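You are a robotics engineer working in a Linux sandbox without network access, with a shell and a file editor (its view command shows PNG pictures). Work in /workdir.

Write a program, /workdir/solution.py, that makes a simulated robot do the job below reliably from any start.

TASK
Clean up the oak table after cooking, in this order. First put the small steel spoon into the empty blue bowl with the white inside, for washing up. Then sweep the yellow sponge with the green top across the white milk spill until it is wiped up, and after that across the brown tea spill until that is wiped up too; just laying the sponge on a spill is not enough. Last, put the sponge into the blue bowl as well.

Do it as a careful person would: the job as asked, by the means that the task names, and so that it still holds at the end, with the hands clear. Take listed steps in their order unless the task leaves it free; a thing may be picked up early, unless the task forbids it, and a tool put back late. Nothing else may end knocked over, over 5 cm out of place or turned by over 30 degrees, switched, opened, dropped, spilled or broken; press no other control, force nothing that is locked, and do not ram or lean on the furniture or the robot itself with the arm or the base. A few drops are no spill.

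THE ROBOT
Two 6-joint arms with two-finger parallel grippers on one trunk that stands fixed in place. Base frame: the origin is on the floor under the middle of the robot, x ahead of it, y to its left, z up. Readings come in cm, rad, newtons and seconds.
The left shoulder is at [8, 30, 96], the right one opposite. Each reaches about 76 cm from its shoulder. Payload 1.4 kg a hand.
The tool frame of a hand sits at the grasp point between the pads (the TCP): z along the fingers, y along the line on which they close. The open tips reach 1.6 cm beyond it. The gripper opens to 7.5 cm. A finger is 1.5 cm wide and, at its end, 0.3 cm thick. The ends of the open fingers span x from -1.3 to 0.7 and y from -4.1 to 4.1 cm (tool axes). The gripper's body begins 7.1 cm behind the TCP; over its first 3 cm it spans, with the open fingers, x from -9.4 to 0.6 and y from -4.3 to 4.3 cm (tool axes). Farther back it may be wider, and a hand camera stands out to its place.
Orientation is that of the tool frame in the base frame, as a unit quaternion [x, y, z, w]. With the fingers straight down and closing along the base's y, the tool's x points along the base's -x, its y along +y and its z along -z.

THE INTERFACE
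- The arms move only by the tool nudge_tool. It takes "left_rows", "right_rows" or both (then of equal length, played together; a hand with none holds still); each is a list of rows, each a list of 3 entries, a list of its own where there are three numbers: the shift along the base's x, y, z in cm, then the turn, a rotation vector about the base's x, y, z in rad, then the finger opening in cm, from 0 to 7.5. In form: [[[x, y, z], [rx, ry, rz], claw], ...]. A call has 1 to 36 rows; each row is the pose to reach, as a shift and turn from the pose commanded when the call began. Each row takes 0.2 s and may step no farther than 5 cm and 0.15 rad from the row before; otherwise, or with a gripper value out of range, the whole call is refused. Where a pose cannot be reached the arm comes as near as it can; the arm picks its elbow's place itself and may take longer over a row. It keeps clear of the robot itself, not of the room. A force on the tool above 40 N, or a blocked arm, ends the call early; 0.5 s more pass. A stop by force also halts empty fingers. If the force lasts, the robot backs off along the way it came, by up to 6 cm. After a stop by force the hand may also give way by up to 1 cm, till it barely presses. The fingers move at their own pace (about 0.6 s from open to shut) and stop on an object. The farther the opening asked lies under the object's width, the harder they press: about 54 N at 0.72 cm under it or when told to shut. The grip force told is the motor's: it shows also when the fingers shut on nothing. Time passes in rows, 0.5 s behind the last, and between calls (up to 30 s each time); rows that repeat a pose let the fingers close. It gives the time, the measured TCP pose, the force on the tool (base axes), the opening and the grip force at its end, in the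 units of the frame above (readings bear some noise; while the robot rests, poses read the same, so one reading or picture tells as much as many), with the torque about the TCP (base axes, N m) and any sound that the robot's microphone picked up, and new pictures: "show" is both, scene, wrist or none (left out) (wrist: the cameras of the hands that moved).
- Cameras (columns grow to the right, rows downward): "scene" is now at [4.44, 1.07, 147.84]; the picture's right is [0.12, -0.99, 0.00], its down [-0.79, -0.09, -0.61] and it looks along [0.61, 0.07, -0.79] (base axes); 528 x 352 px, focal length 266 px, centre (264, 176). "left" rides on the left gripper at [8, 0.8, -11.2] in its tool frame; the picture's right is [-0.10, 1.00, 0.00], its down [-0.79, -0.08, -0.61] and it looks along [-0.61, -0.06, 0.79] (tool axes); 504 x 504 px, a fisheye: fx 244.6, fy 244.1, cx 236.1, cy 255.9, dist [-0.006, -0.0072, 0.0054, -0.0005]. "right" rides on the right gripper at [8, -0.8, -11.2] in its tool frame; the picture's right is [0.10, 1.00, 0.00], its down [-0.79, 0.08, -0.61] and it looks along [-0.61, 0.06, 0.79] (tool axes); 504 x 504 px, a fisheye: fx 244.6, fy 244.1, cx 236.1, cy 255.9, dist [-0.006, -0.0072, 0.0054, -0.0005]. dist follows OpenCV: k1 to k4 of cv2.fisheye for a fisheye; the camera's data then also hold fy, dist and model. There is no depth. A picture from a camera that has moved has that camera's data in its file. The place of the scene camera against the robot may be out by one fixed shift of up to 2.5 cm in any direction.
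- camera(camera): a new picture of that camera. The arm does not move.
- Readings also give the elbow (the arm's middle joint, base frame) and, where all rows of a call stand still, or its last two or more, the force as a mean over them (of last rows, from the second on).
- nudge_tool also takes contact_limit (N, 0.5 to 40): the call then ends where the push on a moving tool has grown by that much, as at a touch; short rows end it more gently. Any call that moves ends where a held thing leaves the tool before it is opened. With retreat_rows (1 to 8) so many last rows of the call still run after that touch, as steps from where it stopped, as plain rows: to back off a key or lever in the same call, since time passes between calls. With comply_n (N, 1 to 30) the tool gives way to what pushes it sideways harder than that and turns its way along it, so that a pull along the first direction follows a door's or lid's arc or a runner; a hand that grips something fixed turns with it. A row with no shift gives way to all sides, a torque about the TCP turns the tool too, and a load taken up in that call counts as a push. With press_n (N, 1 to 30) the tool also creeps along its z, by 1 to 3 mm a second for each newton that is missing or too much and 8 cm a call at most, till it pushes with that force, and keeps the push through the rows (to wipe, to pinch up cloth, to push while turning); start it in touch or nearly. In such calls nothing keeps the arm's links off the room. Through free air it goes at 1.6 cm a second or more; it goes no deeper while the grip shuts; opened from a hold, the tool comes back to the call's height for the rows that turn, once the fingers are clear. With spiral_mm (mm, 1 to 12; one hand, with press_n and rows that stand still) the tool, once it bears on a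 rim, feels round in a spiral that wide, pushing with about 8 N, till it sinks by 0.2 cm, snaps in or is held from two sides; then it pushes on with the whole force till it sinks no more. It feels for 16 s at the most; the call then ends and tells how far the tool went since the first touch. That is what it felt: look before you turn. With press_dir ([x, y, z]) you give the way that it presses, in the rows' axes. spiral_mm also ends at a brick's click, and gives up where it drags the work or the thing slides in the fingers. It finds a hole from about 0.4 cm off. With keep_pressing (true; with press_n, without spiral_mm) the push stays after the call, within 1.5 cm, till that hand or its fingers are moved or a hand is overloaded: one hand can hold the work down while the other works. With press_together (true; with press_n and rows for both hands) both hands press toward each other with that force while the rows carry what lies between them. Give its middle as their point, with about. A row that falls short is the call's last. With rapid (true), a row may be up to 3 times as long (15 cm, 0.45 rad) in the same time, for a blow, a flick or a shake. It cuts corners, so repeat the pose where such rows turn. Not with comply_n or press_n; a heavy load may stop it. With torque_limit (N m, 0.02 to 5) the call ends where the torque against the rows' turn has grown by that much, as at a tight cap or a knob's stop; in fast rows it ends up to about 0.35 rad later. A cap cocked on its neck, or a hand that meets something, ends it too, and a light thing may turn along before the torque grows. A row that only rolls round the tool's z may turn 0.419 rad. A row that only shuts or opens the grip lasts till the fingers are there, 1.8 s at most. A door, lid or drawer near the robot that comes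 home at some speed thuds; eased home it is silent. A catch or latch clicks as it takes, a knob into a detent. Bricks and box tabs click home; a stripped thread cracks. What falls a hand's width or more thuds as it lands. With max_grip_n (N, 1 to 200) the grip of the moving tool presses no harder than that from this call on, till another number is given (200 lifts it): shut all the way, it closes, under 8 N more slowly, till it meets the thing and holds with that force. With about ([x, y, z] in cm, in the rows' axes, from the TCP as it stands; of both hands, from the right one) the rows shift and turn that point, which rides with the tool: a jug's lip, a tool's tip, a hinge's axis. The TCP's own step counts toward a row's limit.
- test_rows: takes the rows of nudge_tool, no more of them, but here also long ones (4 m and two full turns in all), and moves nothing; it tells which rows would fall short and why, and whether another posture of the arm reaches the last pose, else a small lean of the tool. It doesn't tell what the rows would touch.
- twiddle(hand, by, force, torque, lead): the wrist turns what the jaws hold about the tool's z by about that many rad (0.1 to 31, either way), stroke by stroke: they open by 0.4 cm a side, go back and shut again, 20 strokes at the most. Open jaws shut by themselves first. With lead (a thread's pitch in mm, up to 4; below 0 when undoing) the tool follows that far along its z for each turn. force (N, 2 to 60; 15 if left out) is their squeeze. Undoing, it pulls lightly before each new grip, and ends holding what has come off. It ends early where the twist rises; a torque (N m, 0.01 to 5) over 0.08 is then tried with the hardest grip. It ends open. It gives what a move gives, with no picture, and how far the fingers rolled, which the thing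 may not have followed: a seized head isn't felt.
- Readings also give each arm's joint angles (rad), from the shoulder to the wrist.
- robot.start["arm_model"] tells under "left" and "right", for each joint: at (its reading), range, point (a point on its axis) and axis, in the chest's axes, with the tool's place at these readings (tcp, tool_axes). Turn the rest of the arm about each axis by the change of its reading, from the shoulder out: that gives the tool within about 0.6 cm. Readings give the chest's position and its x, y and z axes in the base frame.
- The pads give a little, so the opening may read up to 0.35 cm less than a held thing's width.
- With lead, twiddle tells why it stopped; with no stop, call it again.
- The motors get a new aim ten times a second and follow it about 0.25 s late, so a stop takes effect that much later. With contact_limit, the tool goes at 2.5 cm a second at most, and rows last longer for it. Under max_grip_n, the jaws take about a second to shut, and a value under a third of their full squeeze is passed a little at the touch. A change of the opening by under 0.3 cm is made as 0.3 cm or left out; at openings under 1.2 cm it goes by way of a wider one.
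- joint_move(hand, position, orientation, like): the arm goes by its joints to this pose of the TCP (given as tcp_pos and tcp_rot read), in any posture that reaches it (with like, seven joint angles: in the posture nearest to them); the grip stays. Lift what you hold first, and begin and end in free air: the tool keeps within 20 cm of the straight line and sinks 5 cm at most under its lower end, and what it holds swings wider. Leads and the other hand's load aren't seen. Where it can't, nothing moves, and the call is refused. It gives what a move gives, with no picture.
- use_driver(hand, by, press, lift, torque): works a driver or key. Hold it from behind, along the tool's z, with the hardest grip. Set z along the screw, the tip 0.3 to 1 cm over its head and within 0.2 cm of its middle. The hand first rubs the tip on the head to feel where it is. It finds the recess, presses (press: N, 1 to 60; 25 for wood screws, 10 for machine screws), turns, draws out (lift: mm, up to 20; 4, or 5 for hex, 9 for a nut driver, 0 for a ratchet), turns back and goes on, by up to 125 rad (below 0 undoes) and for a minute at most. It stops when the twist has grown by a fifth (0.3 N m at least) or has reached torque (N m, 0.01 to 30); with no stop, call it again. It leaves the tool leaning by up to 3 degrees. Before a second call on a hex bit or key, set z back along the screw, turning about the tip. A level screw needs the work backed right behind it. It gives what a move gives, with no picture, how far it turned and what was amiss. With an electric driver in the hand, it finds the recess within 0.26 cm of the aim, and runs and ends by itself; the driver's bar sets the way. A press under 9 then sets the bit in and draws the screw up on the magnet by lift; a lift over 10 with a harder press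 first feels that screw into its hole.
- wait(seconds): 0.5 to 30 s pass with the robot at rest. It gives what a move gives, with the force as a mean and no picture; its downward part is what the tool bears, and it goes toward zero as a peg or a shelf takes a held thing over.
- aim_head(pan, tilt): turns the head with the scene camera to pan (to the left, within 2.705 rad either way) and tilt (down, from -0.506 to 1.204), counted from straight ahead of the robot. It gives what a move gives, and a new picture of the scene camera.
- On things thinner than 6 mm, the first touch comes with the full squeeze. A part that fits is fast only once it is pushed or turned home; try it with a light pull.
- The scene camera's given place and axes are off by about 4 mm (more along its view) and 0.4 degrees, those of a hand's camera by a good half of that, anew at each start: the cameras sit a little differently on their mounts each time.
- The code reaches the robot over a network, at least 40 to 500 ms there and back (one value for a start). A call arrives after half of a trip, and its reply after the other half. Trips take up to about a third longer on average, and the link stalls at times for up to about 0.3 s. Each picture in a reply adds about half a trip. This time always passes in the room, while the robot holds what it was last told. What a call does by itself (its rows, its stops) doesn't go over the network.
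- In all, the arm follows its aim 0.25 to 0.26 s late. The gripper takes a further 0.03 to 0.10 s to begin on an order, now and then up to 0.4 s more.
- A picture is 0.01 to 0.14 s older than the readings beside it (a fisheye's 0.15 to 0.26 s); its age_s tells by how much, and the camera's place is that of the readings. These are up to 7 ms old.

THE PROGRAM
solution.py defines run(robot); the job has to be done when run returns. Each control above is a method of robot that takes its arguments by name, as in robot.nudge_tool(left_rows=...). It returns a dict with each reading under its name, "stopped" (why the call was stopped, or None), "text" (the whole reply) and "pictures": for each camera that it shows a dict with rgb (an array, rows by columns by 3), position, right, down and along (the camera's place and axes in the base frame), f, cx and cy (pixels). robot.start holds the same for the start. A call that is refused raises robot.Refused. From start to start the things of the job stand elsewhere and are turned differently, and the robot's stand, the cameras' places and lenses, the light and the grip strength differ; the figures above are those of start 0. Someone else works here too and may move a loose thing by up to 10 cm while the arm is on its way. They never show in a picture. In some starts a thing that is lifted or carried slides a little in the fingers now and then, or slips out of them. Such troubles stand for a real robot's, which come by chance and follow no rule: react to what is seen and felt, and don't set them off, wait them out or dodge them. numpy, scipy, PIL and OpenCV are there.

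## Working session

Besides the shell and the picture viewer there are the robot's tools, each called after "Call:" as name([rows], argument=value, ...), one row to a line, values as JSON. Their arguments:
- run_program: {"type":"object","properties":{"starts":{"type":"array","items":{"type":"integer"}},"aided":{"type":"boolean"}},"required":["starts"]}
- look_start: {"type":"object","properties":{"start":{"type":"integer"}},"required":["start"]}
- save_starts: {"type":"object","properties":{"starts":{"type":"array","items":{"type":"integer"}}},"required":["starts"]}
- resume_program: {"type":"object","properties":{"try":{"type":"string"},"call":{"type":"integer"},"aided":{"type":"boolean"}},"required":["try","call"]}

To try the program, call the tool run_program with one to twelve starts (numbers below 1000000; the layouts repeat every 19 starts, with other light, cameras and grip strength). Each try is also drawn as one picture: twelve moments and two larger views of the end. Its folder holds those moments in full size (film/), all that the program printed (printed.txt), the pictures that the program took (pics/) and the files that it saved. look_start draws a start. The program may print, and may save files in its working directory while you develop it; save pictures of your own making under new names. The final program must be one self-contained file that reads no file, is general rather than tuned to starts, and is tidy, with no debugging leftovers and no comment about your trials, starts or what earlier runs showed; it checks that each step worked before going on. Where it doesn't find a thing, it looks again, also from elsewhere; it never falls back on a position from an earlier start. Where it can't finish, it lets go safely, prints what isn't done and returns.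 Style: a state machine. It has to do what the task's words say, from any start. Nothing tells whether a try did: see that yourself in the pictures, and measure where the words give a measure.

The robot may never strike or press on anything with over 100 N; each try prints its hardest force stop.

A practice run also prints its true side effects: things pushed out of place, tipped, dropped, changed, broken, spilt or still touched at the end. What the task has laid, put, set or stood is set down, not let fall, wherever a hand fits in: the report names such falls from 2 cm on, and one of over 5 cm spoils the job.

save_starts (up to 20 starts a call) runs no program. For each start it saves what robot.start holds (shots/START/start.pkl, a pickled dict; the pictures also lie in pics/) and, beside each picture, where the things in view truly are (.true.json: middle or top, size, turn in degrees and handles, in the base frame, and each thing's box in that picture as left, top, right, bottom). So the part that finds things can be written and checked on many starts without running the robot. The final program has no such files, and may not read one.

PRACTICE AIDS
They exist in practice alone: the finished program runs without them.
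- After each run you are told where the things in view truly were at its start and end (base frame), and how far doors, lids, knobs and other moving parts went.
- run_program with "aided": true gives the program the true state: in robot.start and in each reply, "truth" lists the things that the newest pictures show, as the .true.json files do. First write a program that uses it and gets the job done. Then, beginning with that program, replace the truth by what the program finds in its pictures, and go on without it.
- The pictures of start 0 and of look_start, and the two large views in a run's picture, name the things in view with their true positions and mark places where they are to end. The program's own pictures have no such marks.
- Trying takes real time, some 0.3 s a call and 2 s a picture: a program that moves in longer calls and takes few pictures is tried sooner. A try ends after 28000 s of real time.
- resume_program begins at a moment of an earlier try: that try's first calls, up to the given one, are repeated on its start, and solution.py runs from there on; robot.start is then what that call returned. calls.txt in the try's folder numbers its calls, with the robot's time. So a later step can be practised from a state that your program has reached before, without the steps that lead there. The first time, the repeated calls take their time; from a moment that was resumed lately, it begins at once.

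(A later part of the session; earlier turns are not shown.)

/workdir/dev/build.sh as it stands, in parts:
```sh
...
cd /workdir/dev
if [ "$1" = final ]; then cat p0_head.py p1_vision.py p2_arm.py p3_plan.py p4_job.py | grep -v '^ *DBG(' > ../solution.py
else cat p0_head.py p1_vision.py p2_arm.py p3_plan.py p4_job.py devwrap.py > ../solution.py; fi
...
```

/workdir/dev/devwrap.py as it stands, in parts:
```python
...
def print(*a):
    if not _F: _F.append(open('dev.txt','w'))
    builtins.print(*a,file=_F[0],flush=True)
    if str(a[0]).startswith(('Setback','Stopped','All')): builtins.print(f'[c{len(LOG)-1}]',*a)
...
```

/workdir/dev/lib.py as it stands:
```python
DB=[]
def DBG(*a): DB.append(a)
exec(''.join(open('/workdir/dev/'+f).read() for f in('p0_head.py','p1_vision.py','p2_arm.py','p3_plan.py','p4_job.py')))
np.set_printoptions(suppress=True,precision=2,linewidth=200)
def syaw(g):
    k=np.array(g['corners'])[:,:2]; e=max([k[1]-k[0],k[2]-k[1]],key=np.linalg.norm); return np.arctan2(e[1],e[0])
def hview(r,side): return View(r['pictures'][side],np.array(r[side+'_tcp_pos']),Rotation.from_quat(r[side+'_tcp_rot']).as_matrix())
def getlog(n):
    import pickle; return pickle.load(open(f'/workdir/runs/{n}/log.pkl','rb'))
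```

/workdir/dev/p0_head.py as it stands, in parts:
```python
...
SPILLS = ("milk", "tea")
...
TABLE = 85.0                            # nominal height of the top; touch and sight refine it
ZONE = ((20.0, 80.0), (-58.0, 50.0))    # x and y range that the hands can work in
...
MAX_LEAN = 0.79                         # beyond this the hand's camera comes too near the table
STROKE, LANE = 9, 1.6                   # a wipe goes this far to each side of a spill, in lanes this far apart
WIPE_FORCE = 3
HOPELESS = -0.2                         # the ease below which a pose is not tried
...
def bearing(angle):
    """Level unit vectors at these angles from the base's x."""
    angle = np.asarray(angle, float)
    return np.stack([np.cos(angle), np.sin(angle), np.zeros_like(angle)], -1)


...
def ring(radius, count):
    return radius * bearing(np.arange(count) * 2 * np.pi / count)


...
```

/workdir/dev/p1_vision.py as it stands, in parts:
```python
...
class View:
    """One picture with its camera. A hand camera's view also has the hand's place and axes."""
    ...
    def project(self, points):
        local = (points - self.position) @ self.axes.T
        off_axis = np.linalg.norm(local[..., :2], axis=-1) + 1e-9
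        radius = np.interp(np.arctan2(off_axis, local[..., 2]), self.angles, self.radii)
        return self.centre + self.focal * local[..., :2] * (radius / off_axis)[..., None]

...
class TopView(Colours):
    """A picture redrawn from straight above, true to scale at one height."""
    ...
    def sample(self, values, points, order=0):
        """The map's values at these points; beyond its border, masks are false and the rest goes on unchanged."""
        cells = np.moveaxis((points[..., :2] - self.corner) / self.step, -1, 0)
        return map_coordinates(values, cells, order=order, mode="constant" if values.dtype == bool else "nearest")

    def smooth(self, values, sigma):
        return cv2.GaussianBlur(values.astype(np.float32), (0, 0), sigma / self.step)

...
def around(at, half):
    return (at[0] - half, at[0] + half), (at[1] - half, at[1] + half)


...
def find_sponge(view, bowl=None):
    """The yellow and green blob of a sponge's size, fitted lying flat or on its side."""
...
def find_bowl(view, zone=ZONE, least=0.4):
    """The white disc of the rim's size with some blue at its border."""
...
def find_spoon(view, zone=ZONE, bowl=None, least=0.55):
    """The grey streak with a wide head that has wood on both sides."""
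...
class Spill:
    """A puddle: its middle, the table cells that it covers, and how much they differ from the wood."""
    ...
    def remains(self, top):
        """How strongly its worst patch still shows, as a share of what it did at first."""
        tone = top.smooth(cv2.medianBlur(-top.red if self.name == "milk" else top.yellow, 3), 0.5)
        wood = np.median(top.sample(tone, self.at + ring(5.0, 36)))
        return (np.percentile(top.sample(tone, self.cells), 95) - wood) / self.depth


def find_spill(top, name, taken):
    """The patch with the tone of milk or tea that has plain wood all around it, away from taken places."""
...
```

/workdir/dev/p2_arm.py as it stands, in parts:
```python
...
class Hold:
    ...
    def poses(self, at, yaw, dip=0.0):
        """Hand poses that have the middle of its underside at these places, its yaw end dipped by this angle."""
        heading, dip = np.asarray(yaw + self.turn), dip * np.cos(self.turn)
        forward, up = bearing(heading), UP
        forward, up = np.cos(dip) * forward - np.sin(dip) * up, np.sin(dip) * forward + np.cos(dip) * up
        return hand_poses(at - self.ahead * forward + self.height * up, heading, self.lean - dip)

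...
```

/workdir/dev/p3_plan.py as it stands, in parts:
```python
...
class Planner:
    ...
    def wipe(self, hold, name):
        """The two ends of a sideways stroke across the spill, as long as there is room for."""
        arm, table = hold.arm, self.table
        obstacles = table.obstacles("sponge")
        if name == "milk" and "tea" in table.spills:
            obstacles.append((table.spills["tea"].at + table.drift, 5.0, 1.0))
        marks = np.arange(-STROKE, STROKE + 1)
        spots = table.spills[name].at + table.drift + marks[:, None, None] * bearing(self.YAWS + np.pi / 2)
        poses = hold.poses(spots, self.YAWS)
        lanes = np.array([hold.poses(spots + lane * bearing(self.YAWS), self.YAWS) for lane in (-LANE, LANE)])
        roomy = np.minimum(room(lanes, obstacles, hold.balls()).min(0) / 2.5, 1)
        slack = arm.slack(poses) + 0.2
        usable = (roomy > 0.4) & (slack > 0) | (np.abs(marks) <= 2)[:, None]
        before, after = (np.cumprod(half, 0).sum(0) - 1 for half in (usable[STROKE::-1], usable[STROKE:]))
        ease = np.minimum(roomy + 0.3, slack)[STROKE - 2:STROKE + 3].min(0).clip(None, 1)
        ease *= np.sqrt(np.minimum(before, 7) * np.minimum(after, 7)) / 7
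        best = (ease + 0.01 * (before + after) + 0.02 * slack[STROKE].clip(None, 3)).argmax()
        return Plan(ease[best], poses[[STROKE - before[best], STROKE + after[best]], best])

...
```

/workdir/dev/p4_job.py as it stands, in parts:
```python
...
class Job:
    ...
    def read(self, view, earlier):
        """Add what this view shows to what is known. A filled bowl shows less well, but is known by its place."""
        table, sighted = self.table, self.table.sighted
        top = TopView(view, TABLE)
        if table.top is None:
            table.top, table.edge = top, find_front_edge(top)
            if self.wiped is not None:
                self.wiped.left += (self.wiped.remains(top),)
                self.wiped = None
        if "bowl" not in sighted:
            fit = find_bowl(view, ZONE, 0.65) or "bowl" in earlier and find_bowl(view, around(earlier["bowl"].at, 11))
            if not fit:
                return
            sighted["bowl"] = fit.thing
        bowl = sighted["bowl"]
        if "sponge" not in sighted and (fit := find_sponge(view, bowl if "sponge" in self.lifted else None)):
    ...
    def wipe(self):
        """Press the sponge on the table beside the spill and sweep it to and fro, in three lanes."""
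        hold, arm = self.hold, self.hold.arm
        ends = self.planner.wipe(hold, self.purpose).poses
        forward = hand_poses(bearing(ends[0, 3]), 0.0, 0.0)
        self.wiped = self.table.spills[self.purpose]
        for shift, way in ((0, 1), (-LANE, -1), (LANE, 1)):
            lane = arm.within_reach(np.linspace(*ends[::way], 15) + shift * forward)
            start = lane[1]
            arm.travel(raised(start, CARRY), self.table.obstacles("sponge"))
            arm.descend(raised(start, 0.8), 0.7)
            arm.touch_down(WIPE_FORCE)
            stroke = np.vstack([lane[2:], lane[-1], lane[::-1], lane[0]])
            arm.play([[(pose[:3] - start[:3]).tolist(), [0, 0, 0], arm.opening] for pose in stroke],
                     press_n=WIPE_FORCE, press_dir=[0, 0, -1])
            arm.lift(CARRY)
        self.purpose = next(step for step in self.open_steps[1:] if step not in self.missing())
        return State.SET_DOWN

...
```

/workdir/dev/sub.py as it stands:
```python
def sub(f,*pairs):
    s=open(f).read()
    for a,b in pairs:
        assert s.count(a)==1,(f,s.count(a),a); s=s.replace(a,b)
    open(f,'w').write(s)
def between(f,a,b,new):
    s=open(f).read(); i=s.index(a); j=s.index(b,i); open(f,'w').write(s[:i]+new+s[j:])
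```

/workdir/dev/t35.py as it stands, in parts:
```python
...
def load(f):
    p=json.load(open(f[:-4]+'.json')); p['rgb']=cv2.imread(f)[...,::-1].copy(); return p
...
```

View /tmp/a.png

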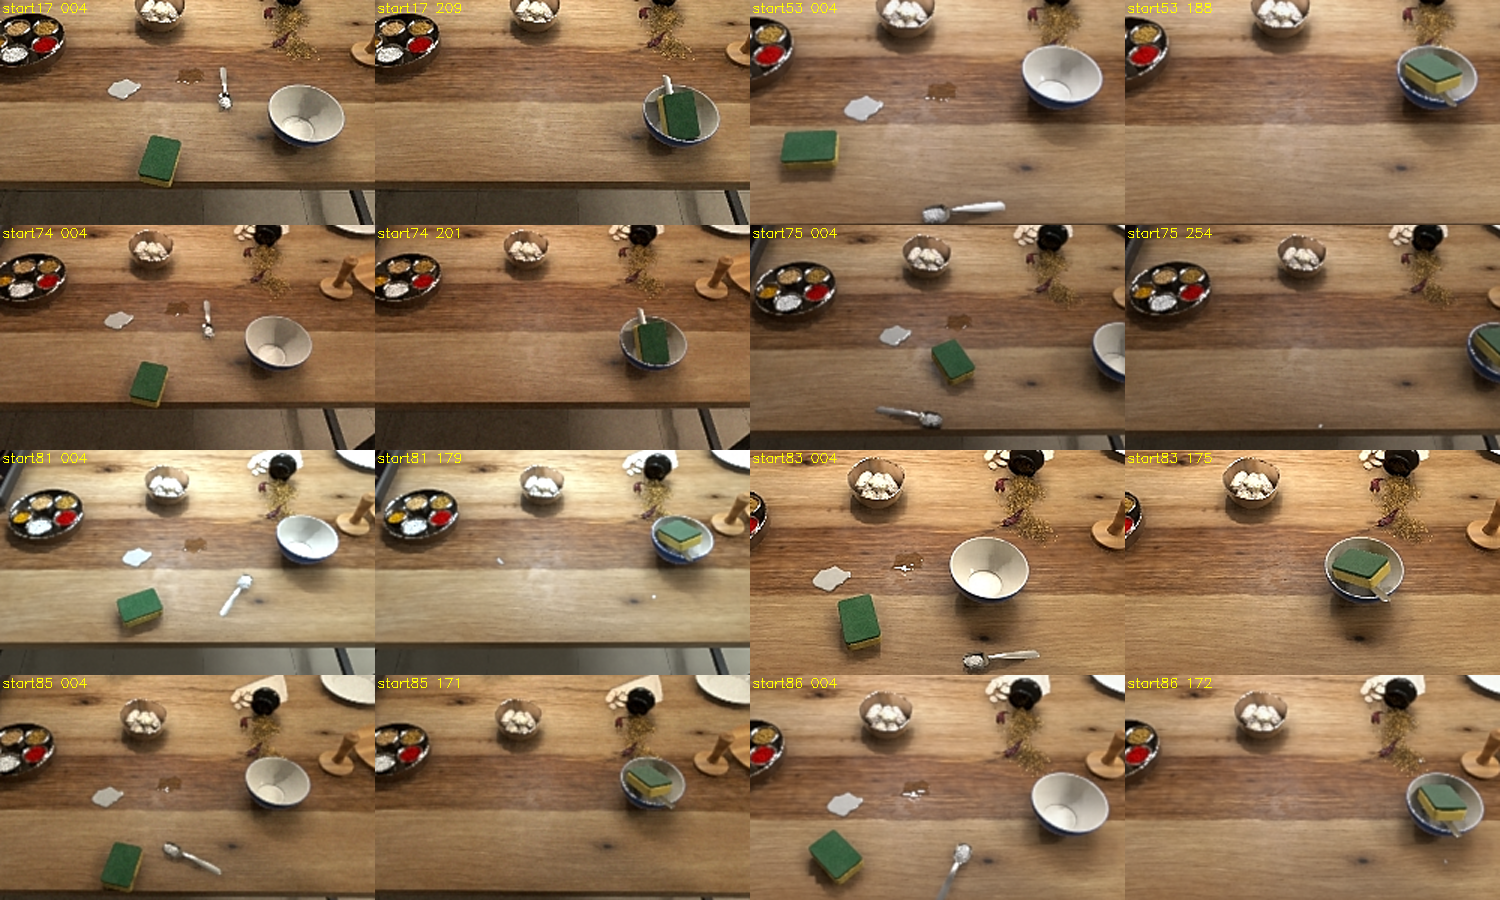

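```bash
cd /workdir/runs/033_start81; python3 - <<'E'
import glob,cv2,numpy as np
S=[f for f in sorted(glob.glob('pics/*_scene.png')) if '/000_' not in f]
ims=[]
for f in S:
    im=cv2.resize(cv2.imread(f)[130:200,215:380],None,fx=4,fy=4,interpolation=cv2.INTER_CUBIC); cv2.putText(im,f[5:8],(2,12),0,0.5,(0,255,255)); ims.append(im)
if len(ims)%2: ims.append(ims[0]*0)
cv2.imwrite('/tmp/a.png',np.vstack([np.hstack(ims[k:k+2]) for k in range(0,len(ims),2)]))
E
cd /workdir/dev; grep -n "class Spill" -A75 p1_vision.py; awk '/STATE wipe/{c++} c==1' ../runs/033_start81/dev.txt | head -32 | cut -c1-150
```

```text
350:class Spill:
351-    """A puddle: its middle, the table cells that it covers, and how much they differ from the wood."""
352-    name: str
353-    at: np.ndarray
354-    cells: np.ndarray
355-    depth: float = 1.0
356-    left: tuple = ()            # what remained after each wipe
357-
358-    @property
359-    def gone(self):
360-        """Whether next to nothing is left, or only a faint mark that another wipe did not change."""
361-        before, now = (1.0, 1.0, *self.left)[-2:]
362-        return now < 0.3 or before - 0.1 < now < 0.55
363-
364-    def remains(self, top):
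365-        """How strongly its worst patch still shows, as a share of what it did at first."""
366-        tone = top.smooth(cv2.medianBlur(-top.red if self.name == "milk" else top.yellow, 3), 0.5)
367-        wood = np.median(top.sample(tone, self.at + ring(5.0, 36)))
368-        return (np.percentile(top.sample(tone, self.cells), 95) - wood) / self.depth
369-
370-
371-def find_spill(top, name, taken):
372-    """The patch with the tone of milk or tea that has plain wood all around it, away from taken places."""
373-    border, disc = ring(4.8, 24), np.vstack([ring(0.7, 4), ring(1.4, 8), ring(2.0, 12)])
374-
375-    def against_wood(centres, offsets):
376-        return [top.sample(tone, centres + offsets) - np.median(top.sample(tone, centres + border), -1, keepdims=True)
377-                for tone in (top.red, top.yellow, top.bright)]
378-
379-    def likeness(centres, offsets):
380-        """How much points look like the liquid, and how much like a glint that hides its colour."""
381-        redder, yellower, brighter = against_wood(centres, offsets)
382-        if name == "milk":
383-            return np.clip(np.minimum(-(redder + yellower) / 0.2 - 1, brighter / 0.1 + 1.5), 0, 1), 0 * brighter
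384-        misses = (redder - 0.07) / 0.055, (yellower - 0.19) / 0.095, (brighter + 0.24) / 0.12
385-        brown = np.clip((top.sample(top.red, centres + offsets) - OAK[0]) / 0.08, 0, 1)
386-        glint = np.clip(np.minimum(brighter, -redder - yellower) / 0.15, 0, 1)
387-        return brown * np.exp(-sum(miss ** 2 for miss in misses)), glint
388-
389-    centres = top.points[::2, ::2].reshape(-1, 1, 3)
390-    usable = top.sample(top.wood(), centres + border).mean(1) > 0.6
391-    for place, radius in taken:
392-        usable &= apart(centres[:, 0], place) > radius
393-    centres = centres[usable]
394-    if not len(centres):
395-        return None
396-    redder, yellower, brighter = against_wood(centres, border)
397-    plain = (np.abs(redder) + np.abs(yellower) < 0.15) & (np.abs(brighter) < 0.2)
398-    liquid, glint = likeness(centres, disc)
399-    scores = liquid.mean(1) / np.maximum(1 - glint.mean(1), 0.5) * plain.mean(1) ** 2
400-    centre = centres[scores.argmax(), 0]
401-    DBG(name + ' score', scores.max(), np.where(apart(centres[:, 0], centre) > 5, scores, 0).max())
402-    if scores.max() < (0.6 if name == "milk" else 0.26):
403-        return None
404-    offsets = top.points[apart(top.points, centre) < 4.2] - centre
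405-    cells = centre + offsets[np.maximum(*likeness(centre, offsets)) > 0.3]
406-    spill = Spill(name, cells.mean(0), cells)
407-    return replace(spill, depth=spill.remains(top))
STATE wipe call 43 milk
    c44 t86.3 l n11 d[22.4  5.2 -0.5] -> [61.51 13.6  90.64] h-41 l36 F[-14.2, 2.5, -3.5] j0.88 op4.71 g4.5  
    c45 t87.4 l n2 d[-0.3  0.4 -1.4] -> [61.34 13.85 89.57] h-40 l35 F[7.7, -2.2, 2.4] j0.91 op4.71 g5.2  
    c46 t88.5 l n2 d[-0.1  0.1 -1.7] -> [61.22 14.01 87.96] h-40 l35 F[0.3, 0.1, 1.0] j0.96 op4.71 g4.6  
    c47 t90.8 l n8 P d[0 0 0] -> [61.49 14.   86.64] h-40 l36 F[2.8, -1.0, 3.4] j1.01 op4.72 g5.6  
    c48 t97.5 l n30 P d[0.8 1.  0. ] -> [62.98 12.1  85.96] h-42 l41 F[-8.6, -2.1, 4.2] j1.01 op4.22 g7.3  
    c49 t98.8 l n3 d[0.  0.  3.2] -> [62.64 13.74 86.6 ] h-40 l38 F[-6.8, -0.9, -0.7] j0.95 op4.21 g6.8  
    c50 t100.0 l n3 d[0.  0.  2.1] -> [61.91 14.73 87.17] h-39 l35 F[-3.6, -0.6, -0.1] j0.90 op4.2 g6.2  
    c51 t101.1 l n2 d[0.  0.  1.5] -> [61.79 14.88 88.25] h-39 l34 F[4.8, -0.8, -1.5] j0.84 op4.2 g6.5  
    c52 t103.8 l n10 d[-11.7 -11.7   1.3] -> [50.11  3.76 89.51] h-40 l35 F[6.7, -2.8, 0.2] j1.45 op4.2 g6.0  
    c53 t104.9 l n2 d[ 0.  -0.6 -1.7] -> [50.44  3.18 89.05] h-40 l36 F[3.5, -1.3, 1.9] j1.48 op4.2 g6.2  
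    c54 t107.2 l n8 P d[0 0 0] -> [50.5   3.05 86.98] h-40 l37 F[0.5, -0.1, 2.2] j1.53 op4.2 g6.6  
    c55 t114.3 l n30 P d[-0.8 -1.   0. ] -> [53.84  3.02 85.83] h-36 l44 F[3.2, 2.8, 5.0] j1.58 op3.73 g7.9  
    c56 t115.6 l n3 d[0.  0.  3.2] -> [51.72  2.4  86.39] h-38 l40 F[1.6, 1.0, -1.1] j1.55 op3.74 g7.9  
    c57 t116.8 l n3 d[0.  0.  2.1] -> [50.06  2.38 86.95] h-40 l37 F[-0.1, 0.8, -1.4] j1.54 op3.73 g7.9  
    c58 t117.9 l n2 d[0.  0.  1.6] -> [49.39  2.63 87.74] h-40 l35 F[0.3, 0.8, -3.3] j1.50 op3.72 g6.8  
    c59 t120.6 l n10 d[13.1 10.3  1.8] -> [62.33 12.26 91.05] h-40 l37 F[-14.1, 3.3, -2.9] j0.73 op3.72 g7.1  
    c60 t122.3 l n4 d[ 0.2  0.7 -1.5] -> [62.61 12.91 89.89] h-40 l35 F[-6.3, 0.9, -0.6] j0.68 op3.72 g6.9  
    c61 t123.4 l n2 d[-0.1  0.  -1. ] -> [62.57 12.95 89.13] h-40 l35 F[1.4, -1.4, 2.2] j0.73 op3.72 g7.1  
    c62 t124.5 l n2 d[-0.1  0.  -1.3] -> [62.47 13.   87.75] h-40 l35 F[1.9, -1.2, 2.0] j0.80 op3.72 g6.9  
    c63 t126.7 l n8 P d[0 0 0] -> [62.76 12.91 86.73] h-40 l36 F[-6.6, 1.7, 2.0] j0.85 op3.73 g8.1  
    c64 t133.4 l n30 P d[0.8 1.  0. ] -> [64.15 10.79 86.  ] h-43 l42 F[-8.0, -2.4, 5.2] j0.87 op3.74 g9.5  
    c65 t135.0 l n5 d[0.  0.  3.2] -> [63.89 12.51 86.7 ] h-41 l38 F[-3.1, -1.3, 1.2] j0.80 op3.73 g8.0  
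    c66 t136.5 l n4 d[0. 0. 2.] -> [63.23 13.45 87.27] h-40 l35 F[-6.5, 0.3, -0.4] j0.73 op3.72 g6.9  
    c67 t138.0 l n4 d[-0.2  0.1  1.4] -> [62.72 13.86 87.68] h-40 l34 F[-4.3, 0.6, -2.1] j0.69 op3.72 g7.5  
    c68 t139.2 l n3 d[-0.2  0.1  1. ] -> [62.52 13.93 88.25] h-40 l34 F[0.4, -0.7, -1.9] j0.68 op3.72 g7.0  
STATE set_down call 68 tea
    c69 t143.3 l n15 d[-17.8  -0.7   1.3] -> [45.2  14.01 90.39] h-99 l36 F[5.8, -0.1, 0.6] j1.44 op3.72 g6.7  
    c70 t144.4 l n2 d[-0.5 -0.8 -0.8] -> [44.57 13.04 89.99] h-101 l36 F[-4.7, 1.2, -1.4] j1.46 op3.72 g7.2  
    c71 t145.5 l n2 d[ 0.2  0.2 -1.1] -> [44.8  13.03 89.57] h-100 l35 F[1.4, -1.1, 1.6] j1.47 op3.72 g7.1  
    c72 t146.5 l n2 d[-0.1  0.2 -1.7] -> [44.79 13.14 87.87] h-100 l35 F[0.3, -0.3, 1.5] j1.49 op3.72 g7.2  
    c73 t148.8 l n8 P d[0 0 0] -> [44.88 13.11 87.38] h-100 l35 F[1.5, 0.8, 4.1] j1.51 op3.73 g7.8  
```

View /tmp/a.png

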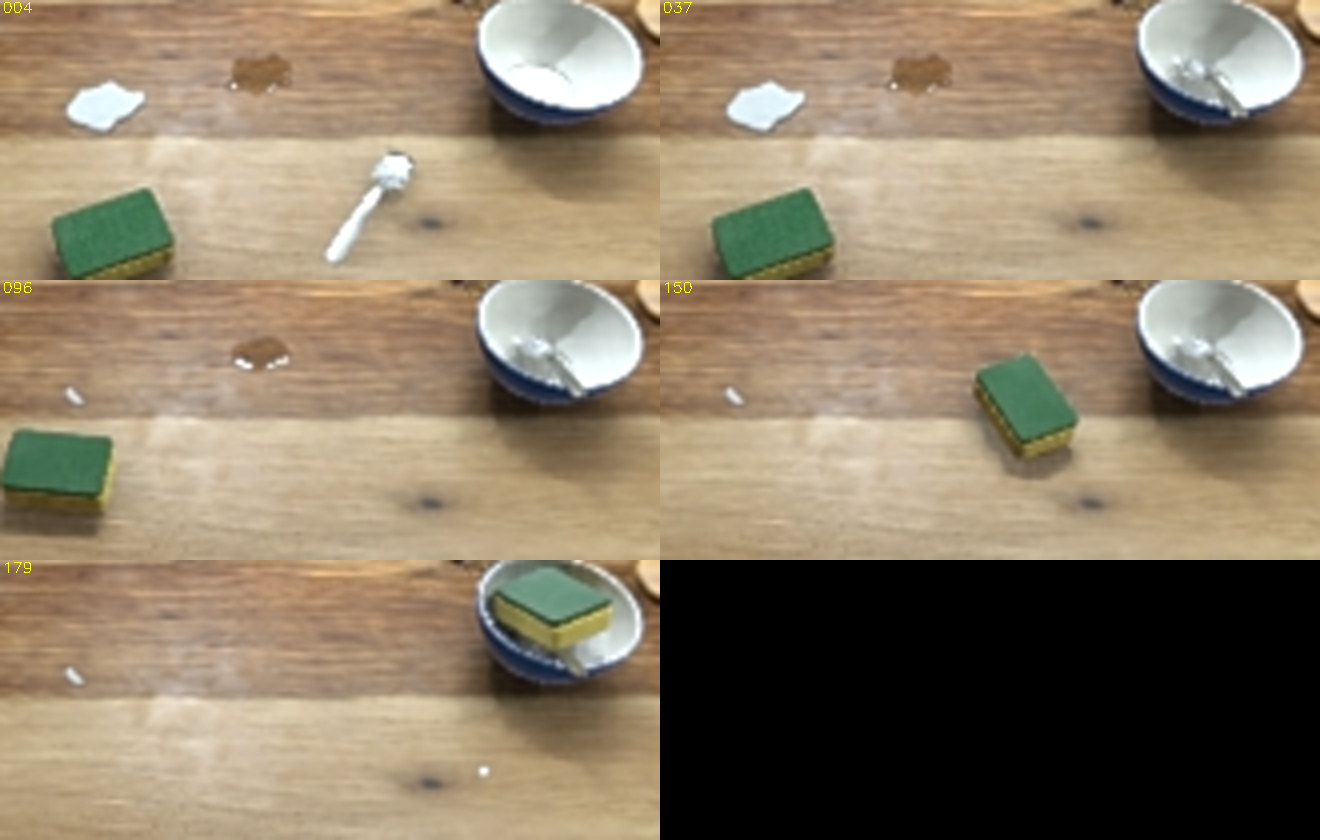

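```bash
cd /workdir/dev; cat > t48.py <<'E'
import glob,re,numpy as np
np.set_printoptions(precision=1,suppress=True,linewidth=200)
rows=[]
for f in sorted(glob.glob('/workdir/runs/0[23]*/dev.txt')):
    L=[l for l in open(f) if l.startswith('    c')]
    def P(l):
        m=re.search(r'-> \[(.*?)\] h(\S+) l(\S+) .* j(\S+) op(\S+)',l); return np.array(m[1].split(),float),np.radians(float(m[2])),float(m[3]),float(m[4]),float(m[5])
    for k,l in enumerate(L):
        if ' n30 P' in l and k>1:
            p0,h,l0,j,o0=P(L[k-2]); p1,_,l1,_,_=P(L[k-1]); p2,_,l2,_,o=P(l)
            d=np.array(re.search(r'd\[(.*?)\]',l)[1].split(),float)
            side=l.split()[2]; base=np.array([6,30 if side=='l' else -30]); out=(p0[:2]-base)/np.linalg.norm(p0[:2]-base)
            fw=np.array([np.cos(h),np.sin(h)])
            rows.append([(p1-p0)[:2]@fw,(p2-p0)[:2]@fw,l0,l2-l0,j,out@fw,(p2-p0-d)[:2]@out,o])
R=np.array(rows); print(len(R)); print('touch fw, end fw, lean, dlean, elbow, cos, out, opening'); print(np.percentile(R,[0,5,25,50,75,95,100],axis=0))
for lo,hi in((0,15),(15,28),(28,38),(38,60)):
    m=(R[:,2]>=lo)&(R[:,2]<hi)
    if m.any(): print(lo,hi,m.sum(),np.percentile(R[m,1],[5,50,95]),np.percentile(R[m,3],[5,50,95]))
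E
python3 t48.py; cat t42.py; sed -n 1,140p p1_vision.py
```

```text
153
touch fw, end fw, lean, dlean, elbow, cos, out, opening
[[ 0.   0.9 25.   3.   0.7  0.8 -0.5  3.7]
 [ 0.1  1.4 25.   4.   0.7  0.9  0.9  3.9]
 [ 0.2  2.  30.   6.   0.8  1.   1.6  4.1]
 [ 0.3  2.2 36.   6.   1.   1.   1.9  4.4]
 [ 0.3  2.4 45.   7.   1.3  1.   2.2  4.6]
 [ 0.5  2.7 46.   8.4  1.5  1.   3.2  4.7]
 [ 0.7  3.2 47.   9.   1.6  1.   3.8  4.8]]
15 28 30 [1.4 2.  2.5] [3.5 6.  8. ]
28 38 54 [1.8 2.2 2.8] [5. 6. 9.]
38 60 69 [1.6 2.3 2.7] [5.  7.  8.6]
from t35 import *
import sys
for d in sorted(x for p in sys.argv[1:] for x in glob.glob('/workdir/runs/'+p)):
    S=[f for f in sorted(glob.glob(d+'/pics/*_scene.png')) if '/000_' not in f]
    if not S: continue
    v=View(load(S[0])); b=find_bowl(v).thing; s=find_sponge(v).thing; o=find_spoon(v,ZONE,b).thing
    top=TopView(v,TABLE); sp=[find_spill(top,k,[(b.at,10),(s.at,6),(o.at,6)]) for k in SPILLS]; out=[]
    for f in S[1:]:
        v=View(load(f)); top=TopView(v,TABLE); bb=find_bowl(v,around(b.at,16))
        out.append(f"{f.split('/')[-1][:3]}:{sp[0].remains(top):.2f}/{sp[1].remains(top):.2f}"+(f' b{apart(bb.thing.at,b.at):.1f}' if bb and apart(bb.thing.at,b.at)>1 else ''))
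    print(d.split('_')[-1],*out)
# ---------------------------------------------------------------- pictures

class View:
    """One picture with its camera. A hand camera's view also has the hand's place and axes."""

    def __init__(self, picture, tcp=None, tool=None):
        self.rgb = picture["rgb"].astype(np.float32)
        self.position = np.array(picture["position"], float)
        self.axes = np.array([picture["right"], picture["down"], picture["along"]], float)
        self.focal = np.array([picture["f"], picture.get("fy", picture["f"])])
        self.centre = np.array([picture["cx"], picture["cy"]]) - 0.5
        self.tcp, self.tool = tcp, tool
        self.angles = np.linspace(0, 1.35, 400)
        if picture.get("model") == "fisheye":
            self.radii = self.angles * np.polyval([*picture["dist"][::-1], 1], self.angles ** 2)
        else:
            self.radii = np.tan(self.angles)
        rows, columns = np.indices(self.rgb.shape[:2])
        self.rays = self.rays_at(np.stack([columns, rows], -1))
        self.clear = np.ones(rows.shape, bool) if tcp is None else self.past_the_hand()
        self.balance()

    def balance(self):
        """Take out the colour cast, with the table's oak as the known colour."""
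        colours, spots = Colours(self.rgb), self.hit(self.rays, TABLE)
        oak = self.clear & (colours.bright > 4) & (apart(spots, on_table(55, 0)) < 25)
        oak &= (np.abs(colours.red - OAK[0]) < 0.2) & (np.abs(colours.yellow - OAK[1]) < 0.2)
        if oak.sum() > 2000:
            cast = np.median(colours.red[oak]) - OAK[0], 0, OAK[1] - np.median(colours.yellow[oak])
            self.rgb *= np.exp(-np.array(cast, np.float32))

    def project(self, points):
        local = (points - self.position) @ self.axes.T
        off_axis = np.linalg.norm(local[..., :2], axis=-1) + 1e-9
        radius = np.interp(np.arctan2(off_axis, local[..., 2]), self.angles, self.radii)
        return self.centre + self.focal * local[..., :2] * (radius / off_axis)[..., None]

    def rays_at(self, pixels):
        offset = (pixels - self.centre) / self.focal
        radius = np.linalg.norm(offset, axis=-1, keepdims=True) + 1e-9
        angle = np.interp(radius, self.radii, self.angles)
        return np.concatenate([offset / radius * np.sin(angle), np.cos(angle)], -1) @ self.axes

    def hit(self, rays, height):
        """Where rays meet the level plane at this height."""
        return self.position + rays * (height - self.position[2]) / np.minimum(rays[..., 2:], -0.02)

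    def past_the_hand(self):
        """The pixels inside the lens's circle that the open fingers and the gripper leave free."""
        rays, eye = self.rays @ self.tool, (self.position - self.tcp) @ self.tool
        level = eye + rays * (1.8 - eye[2]) / np.maximum(rays[..., 2:], 0.02)
        between = (np.abs(level[..., 1]) < 3.2) & (level[..., 0] > -9)
        return ((level[..., 0] > 1.0) | between) & (self.rays @ self.axes[2] > np.cos(1.02))


class Colours:
    """Colour maps that shade changes little: log ratios of the channels."""

    def __init__(self, rgb):
        logs = np.log(np.maximum(rgb, 0) + 5)
        self.red = logs[..., 0] - logs[..., 1]
        self.yellow = logs[..., 1] - logs[..., 2]
        self.white = logs.min(-1)
        self.bright = logs.max(-1)
        self.tint = np.abs(self.red - 0.05) + np.abs(self.yellow - 0.1)


class TopView(Colours):
    """A picture redrawn from straight above, true to scale at one height."""

    def __init__(self, view, height, zone=ZONE, step=0.25):
        self.corner, self.step = np.array([zone[0][0], zone[1][0]]), step
        x, y = np.meshgrid(np.arange(*zone[0], step), np.arange(*zone[1], step), indexing="ij")
        self.points = np.stack([x, y, np.full_like(x, TABLE)], -1)
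        u, v = np.moveaxis(view.project(self.points + (height - TABLE) * UP).astype(np.float32), -1, 0)
        self.seen = cv2.remap(view.clear.astype(np.uint8), u, v, cv2.INTER_NEAREST) > 0
        rgb = cv2.remap(cv2.GaussianBlur(view.rgb, (0, 0), 0.7), u, v, cv2.INTER_LINEAR)
        rgb[~self.seen] = np.median(rgb[self.seen], axis=0) if self.seen.any() else 0
        super().__init__(rgb)

    def sample(self, values, points, order=0):
        """The map's values at these points; beyond its border, masks are false and the rest goes on unchanged."""
        cells = np.moveaxis((points[..., :2] - self.corner) / self.step, -1, 0)
        return map_coordinates(values, cells, order=order, mode="constant" if values.dtype == bool else "nearest")

    def smooth(self, values, sigma):
        return cv2.GaussianBlur(values.astype(np.float32), (0, 0), sigma / self.step)

    def wood(self):
        """Cells with the colour of the table top."""
        warm = self.seen & (self.tint > 0.3) & (self.red > 0.15)
        like = self.seen & (self.tint > 0.17)
        for values, spread in ((self.red, 0.22), (self.yellow, 0.3), (self.bright, 0.7)):
            like &= np.abs(values - np.median(values[warm] if warm.any() else values)) < spread
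        return like


def around(at, half):
    return (at[0] - half, at[0] + half), (at[1] - half, at[1] + half)


@dataclass
class Fit:
    """A thing fitted to a picture, with the hand's true tilt and rise against its readings."""
    thing: Thing
    tilt: float = 0.0
    rise: float = 0.0
    misfit: float = 0.0
    cost: float = 0.0


def fit_outlines(view, outlines, guess):
    """Fit a thing to outlines: pairs of (rays through the outline, points of each convex part within it)."""
    pivot = view.position if view.tcp is None else view.tcp
    loose = np.array([30, 30, 3] + ([0.005, 0.005, 1.0] if view.tcp is None else [0.06, 0.06, 0.6]))
    start = np.array([guess.at[0], guess.at[1], guess.yaw, 0, 0, 0])
    ahead = outlines[0][0].mean(0)
    frame = Rotation.align_vectors([UP], [ahead])[0]

    def flat(rays):
        rays = frame.apply(rays)
        return view.focal[0] * rays[:, :2] / np.maximum(rays[:, 2:], 1e-3)

    def gaps(p):
        turn = Rotation.from_rotvec([p[3], p[4], 0])
        eye = pivot + turn.apply(view.position - pivot) + p[5] * UP

        def outside(pixels, part):
            rays = turn.inv().apply(laid_out(part, on_table(p[0], p[1]), p[2]) - eye)
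            sides = ConvexHull(flat(rays), qhull_options="QJ").equations
            return (pixels @ sides[:, :2].T + sides[:, 2]).max(1)

        return np.concatenate([np.min([outside(pixels, part) for part in parts], 0) for pixels, parts in seen])

    def residuals(p, scale):
        gap = gaps(p)
        robust = np.sign(gap) * scale * np.sqrt(np.log1p((gap / scale) ** 2))
        return np.concatenate([robust * np.sqrt(20 / len(gap)), (p - start) / loose])

    seen = [(flat(rays), parts) for rays, parts in outlines]
```

```bash
cd /workdir/dev; cat t35.py | head -20; cat > t49.py <<'E'
from t35 import *
import sys,pickle
from multiprocessing import Pool
def one(d):
  try:
    S=[f for f in sorted(glob.glob(d+'/pics/*_scene.png')) if '/000_' not in f]
    if len(S)<4: return
    v0=View(load(S[0])); b=find_bowl(v0).thing; s=find_sponge(v0).thing; o=find_spoon(v0,ZONE,b).thing
    top=TopView(v0,TABLE); sp=[find_spill(top,k,[(b.at,10),(s.at,6),(o.at,6)]) for k in SPILLS]
    out=[]
    for k in sp:
        out.append((d,k,load(S[0]),load(S[-1])))
    return out
  except Exception as e: print(d,e)
D=[d for d in sorted(glob.glob('/workdir/runs/0*')) if int(d.split('/')[-1][:3])>=14]
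with Pool(4) as p: R=[x for r in p.map(one,D) if r for x in r if x[1] is not None]
print(len(R)); pickle.dump([(d,k.__dict__,a,b) for d,k,a,b in R],open('wiped.pkl','wb'))
E
nproc; time python3 t49.py
```

```text
# dataset of first survey pictures with consensus spill places
from lib import *
import json,cv2,glob,pickle,os
def load(f):
    p=json.load(open(f[:-4]+'.json')); p['rgb']=cv2.imread(f)[...,::-1].copy(); return p
def items():
    seen=set()
    for d in sorted(glob.glob('/workdir/runs/0*'),reverse=True):
        n=int(d.split('start')[-1])
        if n in seen or not os.path.exists(d+'/calls.txt'): continue
        c=open(d+'/calls.txt').read().split('\n')[:4]
        if not any('aim_head' in l for l in c[:3]): continue
        S=[f for f in sorted(glob.glob(d+'/pics/*_scene.png')) if '/000_' not in f]
        if not S or int(S[0].split('/')[-1][:3])>5: continue
        seen.add(n); yield n,S[0]
    for d in sorted(glob.glob('/workdir/shots/*')):
        yield int(d.split('/')[-1]),d+'/pics/000_scene.png'
if __name__=='__main__':
    from multiprocessing import Pool
    def one(a):
2
110
real	1m4.399s
user	2m3.382s
sys	0m1.922s
```

```bash
cd /workdir/dev; cat > t50.py <<'E'
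from t35 import *
R=pickle.load(open('wiped.pkl','rb')); rows={'milk':[],'tea':[]}
def tone_of(top,name): return top.smooth(cv2.medianBlur(-top.red if name == "milk" else top.yellow, 3), 0.5)
for d,k,a,b in R:
    sp=Spill(**k); va,vb=View(a),View(b); ta,tb=TopView(va,TABLE,around(sp.at,9)),TopView(vb,TABLE,around(sp.at,9))
    def m(top,sig):
        t=(-top.red if sp.name == "milk" else top.yellow)
        t=top.smooth(t,sig); wood=np.median(top.sample(t,sp.at+ring(5,36)))
        return top.sample(t,sp.cells).max()-wood, np.percentile(top.sample(t,sp.cells),90)-wood
    x=[m(tb,s)[0]/m(ta,s)[1] for s in(0.2,0.35)]
    c=va.project(sp.at).astype(int); crop=lambda p: cv2.resize(p['rgb'][c[1]-14:c[1]+14,c[0]-20:c[0]+20,::-1],None,fx=3,fy=3,interpolation=cv2.INTER_CUBIC)
    im=np.vstack([crop(a),crop(b)]); cv2.putText(im,d.split('/')[-1].replace('start',''),(2,10),0,0.35,(0,255,255)); cv2.putText(im,'%.2f %.2f %.2f'%(*x,sp.remains(tb)),(2,165),0,0.38,(0,255,255))
    rows[sp.name].append((x[0],im))
out=[]
for n in rows:
    r=sorted(rows[n],key=lambda t:-t[0]); print(n,np.round([t[0] for t in r],2))
    out+= [np.hstack([t[1] for t in r[k:k+12]]) for k in(0,12)]
cv2.imwrite('/tmp/a.png',np.vstack(out))
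E
python3 t50.py
```

```text
milk [1.02 1.01 1.   0.54 0.25 0.18 0.18 0.17 0.17 0.16 0.16 0.16 0.16 0.15 0.15 0.15 0.14 0.14 0.14 0.14 0.13 0.13 0.13 0.13 0.13 0.13 0.13 0.13 0.13 0.13 0.13 0.12 0.12 0.12 0.12 0.12 0.11 0.11 0.11
 0.11 0.11 0.11 0.11 0.11 0.11 0.1  0.1  0.1  0.1  0.1  0.1  0.1  0.07 0.07 0.07]
tea [1.22 1.14 0.9  0.41 0.33 0.29 0.27 0.25 0.24 0.24 0.22 0.21 0.21 0.2  0.2  0.19 0.19 0.18 0.18 0.17 0.16 0.16 0.16 0.16 0.16 0.16 0.16 0.16 0.16 0.15 0.15 0.15 0.15 0.15 0.15 0.14 0.14 0.13 0.13
 0.12 0.12 0.12 0.12 0.12 0.12 0.12 0.11 0.11 0.11 0.11 0.09 0.09 0.09 0.09 0.08]
```

View /tmp/a.png

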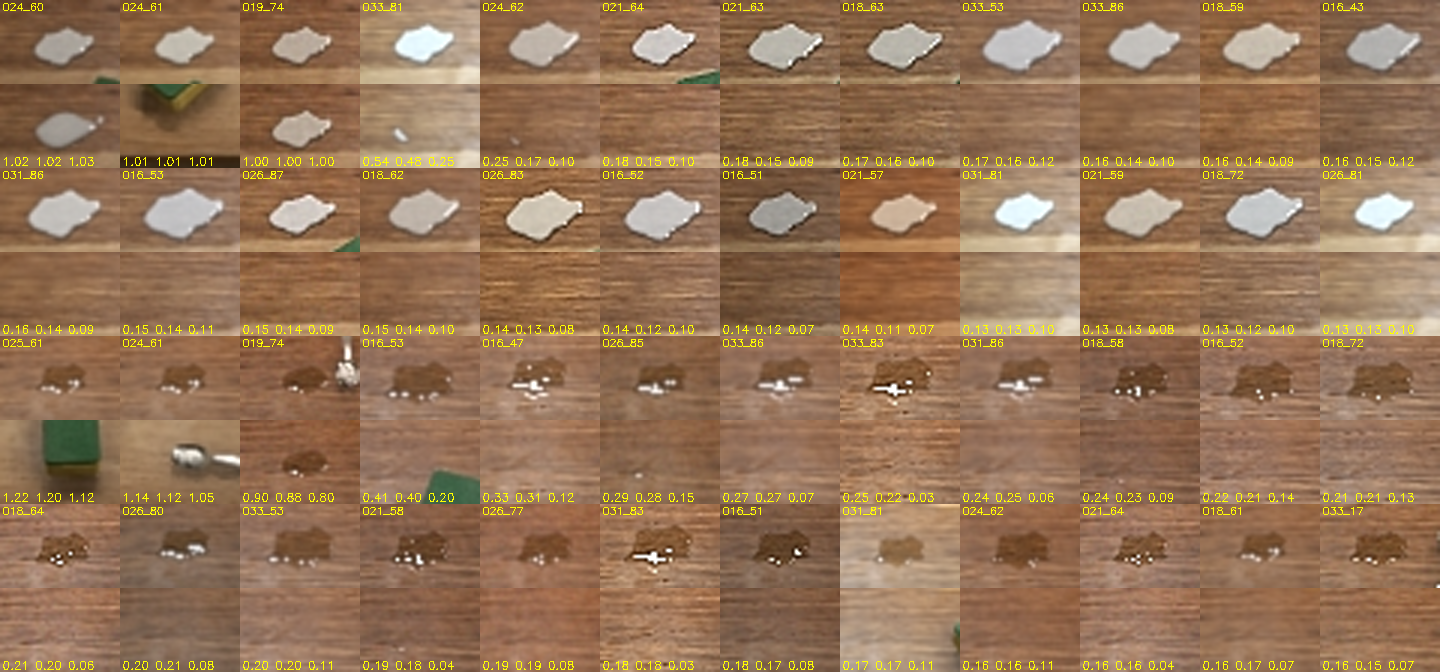

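```bash
cd /workdir/dev; cat > /tmp/s.py <<'E'
exec(open('sub.py').read())
sub('p0_head.py',("""STROKE, LANE = 9, 1.6                   # a wipe goes this far to each side of a spill, in lanes this far apart
""","""STROKE, LANES = 9, (-1.0, -3.4, 1.4)    # a wipe goes this far to each side of a spill, and so far ahead of it
CREEP = 2.2                             # how far the soft joints let a pressing hand slide ahead
"""))
between('p1_vision.py','    """A puddle: its middle','def find_spill','''    """A puddle: the middle of what is left of it, the table cells that it covered, and its contrast at first."""
    name: str
    at: np.ndarray
    cells: np.ndarray
    depth: float = 1.0
    left: tuple = ()            # what remained after each wipe

    @property
    def gone(self):
        """Whether nothing is left, or only a faint mark that another wipe did not change."""
        before, now = (1.0, 1.0, *self.left)[-2:]
        return now < 0.3 or before - 0.1 < now < 0.55

    def contrast(self, top):
        """How much each of its cells differs from the wood around, toward the liquid's colour."""
        tone = top.smooth(-top.red if self.name == "milk" else top.yellow, 0.3)
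        return top.sample(tone, self.cells) - np.median(top.sample(tone, self.cells.mean(0) + ring(5.0, 36)))

    def check(self, top):
        """Note how strongly its worst patch still shows after a wipe, and where."""
        shares = self.contrast(top) / self.depth
        self.left += (shares.max(),)
        self.at = self.cells[shares >= min(shares.max(), 0.3)].mean(0)


''')
sub('p1_vision.py',("depth=spill.remains(top))","depth=np.percentile(spill.contrast(top), 90))"))
sub('p3_plan.py',("""        lanes = np.array([hold.poses(spots + lane * bearing(self.YAWS), self.YAWS) for lane in (-LANE, LANE)])
""","""        lanes = np.array([hold.poses(spots + ahead * bearing(self.YAWS), self.YAWS)
                          for ahead in (min(LANES), max(LANES) + CREEP)])
"""))
sub('p4_job.py',("self.wiped.left += (self.wiped.remains(top),)","self.wiped.check(top)"),
("for shift, way in ((0, 1), (-LANE, -1), (LANE, 1)):","for shift, way in zip(LANES, (1, -1, 1)):"))
sub('t42.py',("{sp[0].remains(top):.2f}/{sp[1].remains(top):.2f}","{sp[0].contrast(top).max()/sp[0].depth:.2f}/{sp[1].contrast(top).max()/sp[1].depth:.2f}"))
E
python3 /tmp/s.py; ./build.sh; python3 tp.py; python3 t42.py '033_*'
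```

```text
1407 ../solution.py
0 | spoon r t0 l20 g0.2 u1.0 | milk l t3 l45 g1.0 u1.0 len17 | tea l t3 l45 g1.0 u0.3 len16 | sponge l t3 l25 g1.0 u-0.3 RELOC  1.0
1 | spoon r t0 l15 g1.0 u1.0 | milk l t3 l25 g1.0 u1.0 len18 | tea l t3 l40 g1.0 u1.0 len18 | sponge r t0 l45 g0.4 u1.0  1.0
2 | spoon r t3 l30 g1.0 u1.0 | milk l t3 l45 g1.0 u1.0 len17 | tea l t3 l45 g1.0 u0.3 len16 | sponge l t3 l25 g1.0 u-0.5 RELOC  0.7
3 | spoon r t0 l20 g0.8 u1.0 | milk l t3 l35 g1.0 u1.0 len18 | tea r t3 l45 g1.0 u1.0 len18 | sponge r t3 l45 g1.0 u1.0  0.8
4 | spoon r t3 l25 g1.0 u1.0 | milk l t3 l30 g1.0 u1.0 len16 | tea l t3 l45 g1.0 u1.0 len18 | sponge l t3 l25 g1.0 u-0.2 RELOC  0.7
5 | spoon r t3 l40 g1.0 u1.0 | milk l t3 l35 g1.0 u1.0 len18 | tea r t0 l40 g1.0 u1.0 len18 | sponge r t0 l45 g1.0 u0.9  0.7
6 | spoon r t3 l35 g1.0 u1.0 | milk l t3 l45 g1.0 u1.0 len17 | tea l t3 l25 g1.0 u-0.9 RELOC len4 | sponge l t3 l25 g1.0 u-0.7 RELOC  0.7
7 | spoon r t3 l25 g1.0 u1.0 | milk l t3 l25 g1.0 u1.0 len18 | tea l t3 l40 g1.0 u0.8 len13 | sponge r t3 l30 g1.0 u0.9  0.9
9 | spoon r t3 l25 g1.0 u1.0 | milk l t3 l25 g1.0 u1.0 len18 | tea l t3 l35 g1.0 u1.0 len18 | sponge r t3 l45 g1.0 u0.9  1.0
10 | spoon r t3 l25 g1.0 u1.0 | milk l t3 l25 g1.0 u1.0 len18 | tea l t3 l35 g1.0 u1.0 len18 | sponge r t3 l45 g1.0 u0.9  0.8
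11 | spoon r t3 l25 g1.0 u1.0 | milk l t3 l30 g1.0 u0.9 len15 | tea l t3 l45 g1.0 u1.0 len18 | sponge r t3 l45 g0.4 u0.9  0.8
12 | spoon r t3 l25 g1.0 u1.0 | milk l t3 l25 g1.0 u1.0 len18 | tea r t0 l30 g1.0 u1.0 len18 | sponge r t0 l30 g1.0 u0.9  0.6
13 | spoon r t3 l25 g1.0 u1.0 | milk l t3 l30 g1.0 u1.0 len16 | tea l t3 l45 g1.0 u1.0 len18 | sponge l t3 l25 g1.0 u-0.2 RELOC  0.6
14 | spoon r t3 l25 g1.0 u1.0 | milk l t3 l25 g1.0 u1.0 len18 | tea l t3 l40 g1.0 u1.0 len18 | sponge l t3 l25 g1.0 u-0.5 RELOC  0.5
15 | spoon r t3 l40 g1.0 u1.0 | milk l t3 l35 g1.0 u1.0 len18 | tea l t3 l45 g1.0 u0.9 len18 | sponge l t3 l25 g1.0 u-0.5 RELOC  0.6
16 | spoon r t0 l15 g1.0 u1.0 | milk l t3 l45 g1.0 u1.0 len17 | tea l t3 l45 g1.0 u0.3 len16 | sponge l t3 l25 g1.0 u-0.4 RELOC  0.6
17 | spoon r t0 l45 g0.7 u-0.1 RELOC | milk l t3 l45 g1.0 u1.0 len17 | tea r t3 l45 g1.0 u0.4 len14 | sponge r t3 l25 g1.0 u1.0  0.5
18 | spoon r t0 l15 g1.0 u1.0 | milk r t3 l45 g1.0 u0.9 len15 | tea r t3 l40 g1.0 u1.0 len18 | sponge r t3 l25 g1.0 u1.0  0.5
start17 034:1.06/0.83 072:1.00/0.85 130:0.08/1.08 181:0.13/0.22 209:0.09/0.16
start53 048:1.00/1.13 101:0.12/0.83 157:2.49/0.18 188:0.15/0.20
start74 034:1.05/0.88 067:1.04/0.91 121:0.76/1.12 173:0.10/0.15 201:0.10/0.15
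start75 031:1.03/0.94 045:1.03/1.00 070:1.03/1.05 091:1.06/1.03 124:1.04/1.04 176:0.16/0.89 225:0.15/0.18 254:0.13/0.14
start81 037:1.01/1.11 096:0.48/0.70 150:0.48/0.16 179:0.49/0.11
start83 037:1.01/1.23 090:0.14/0.98 145:0.17/0.20 175:0.13/0.23
start85 039:1.02/0.94 092:0.10/0.83 143:0.10/0.19 171:0.11/0.14
start86 038:1.01/1.14 092:0.15/0.90 142:0.13/0.25 172:0.14/0.27
```

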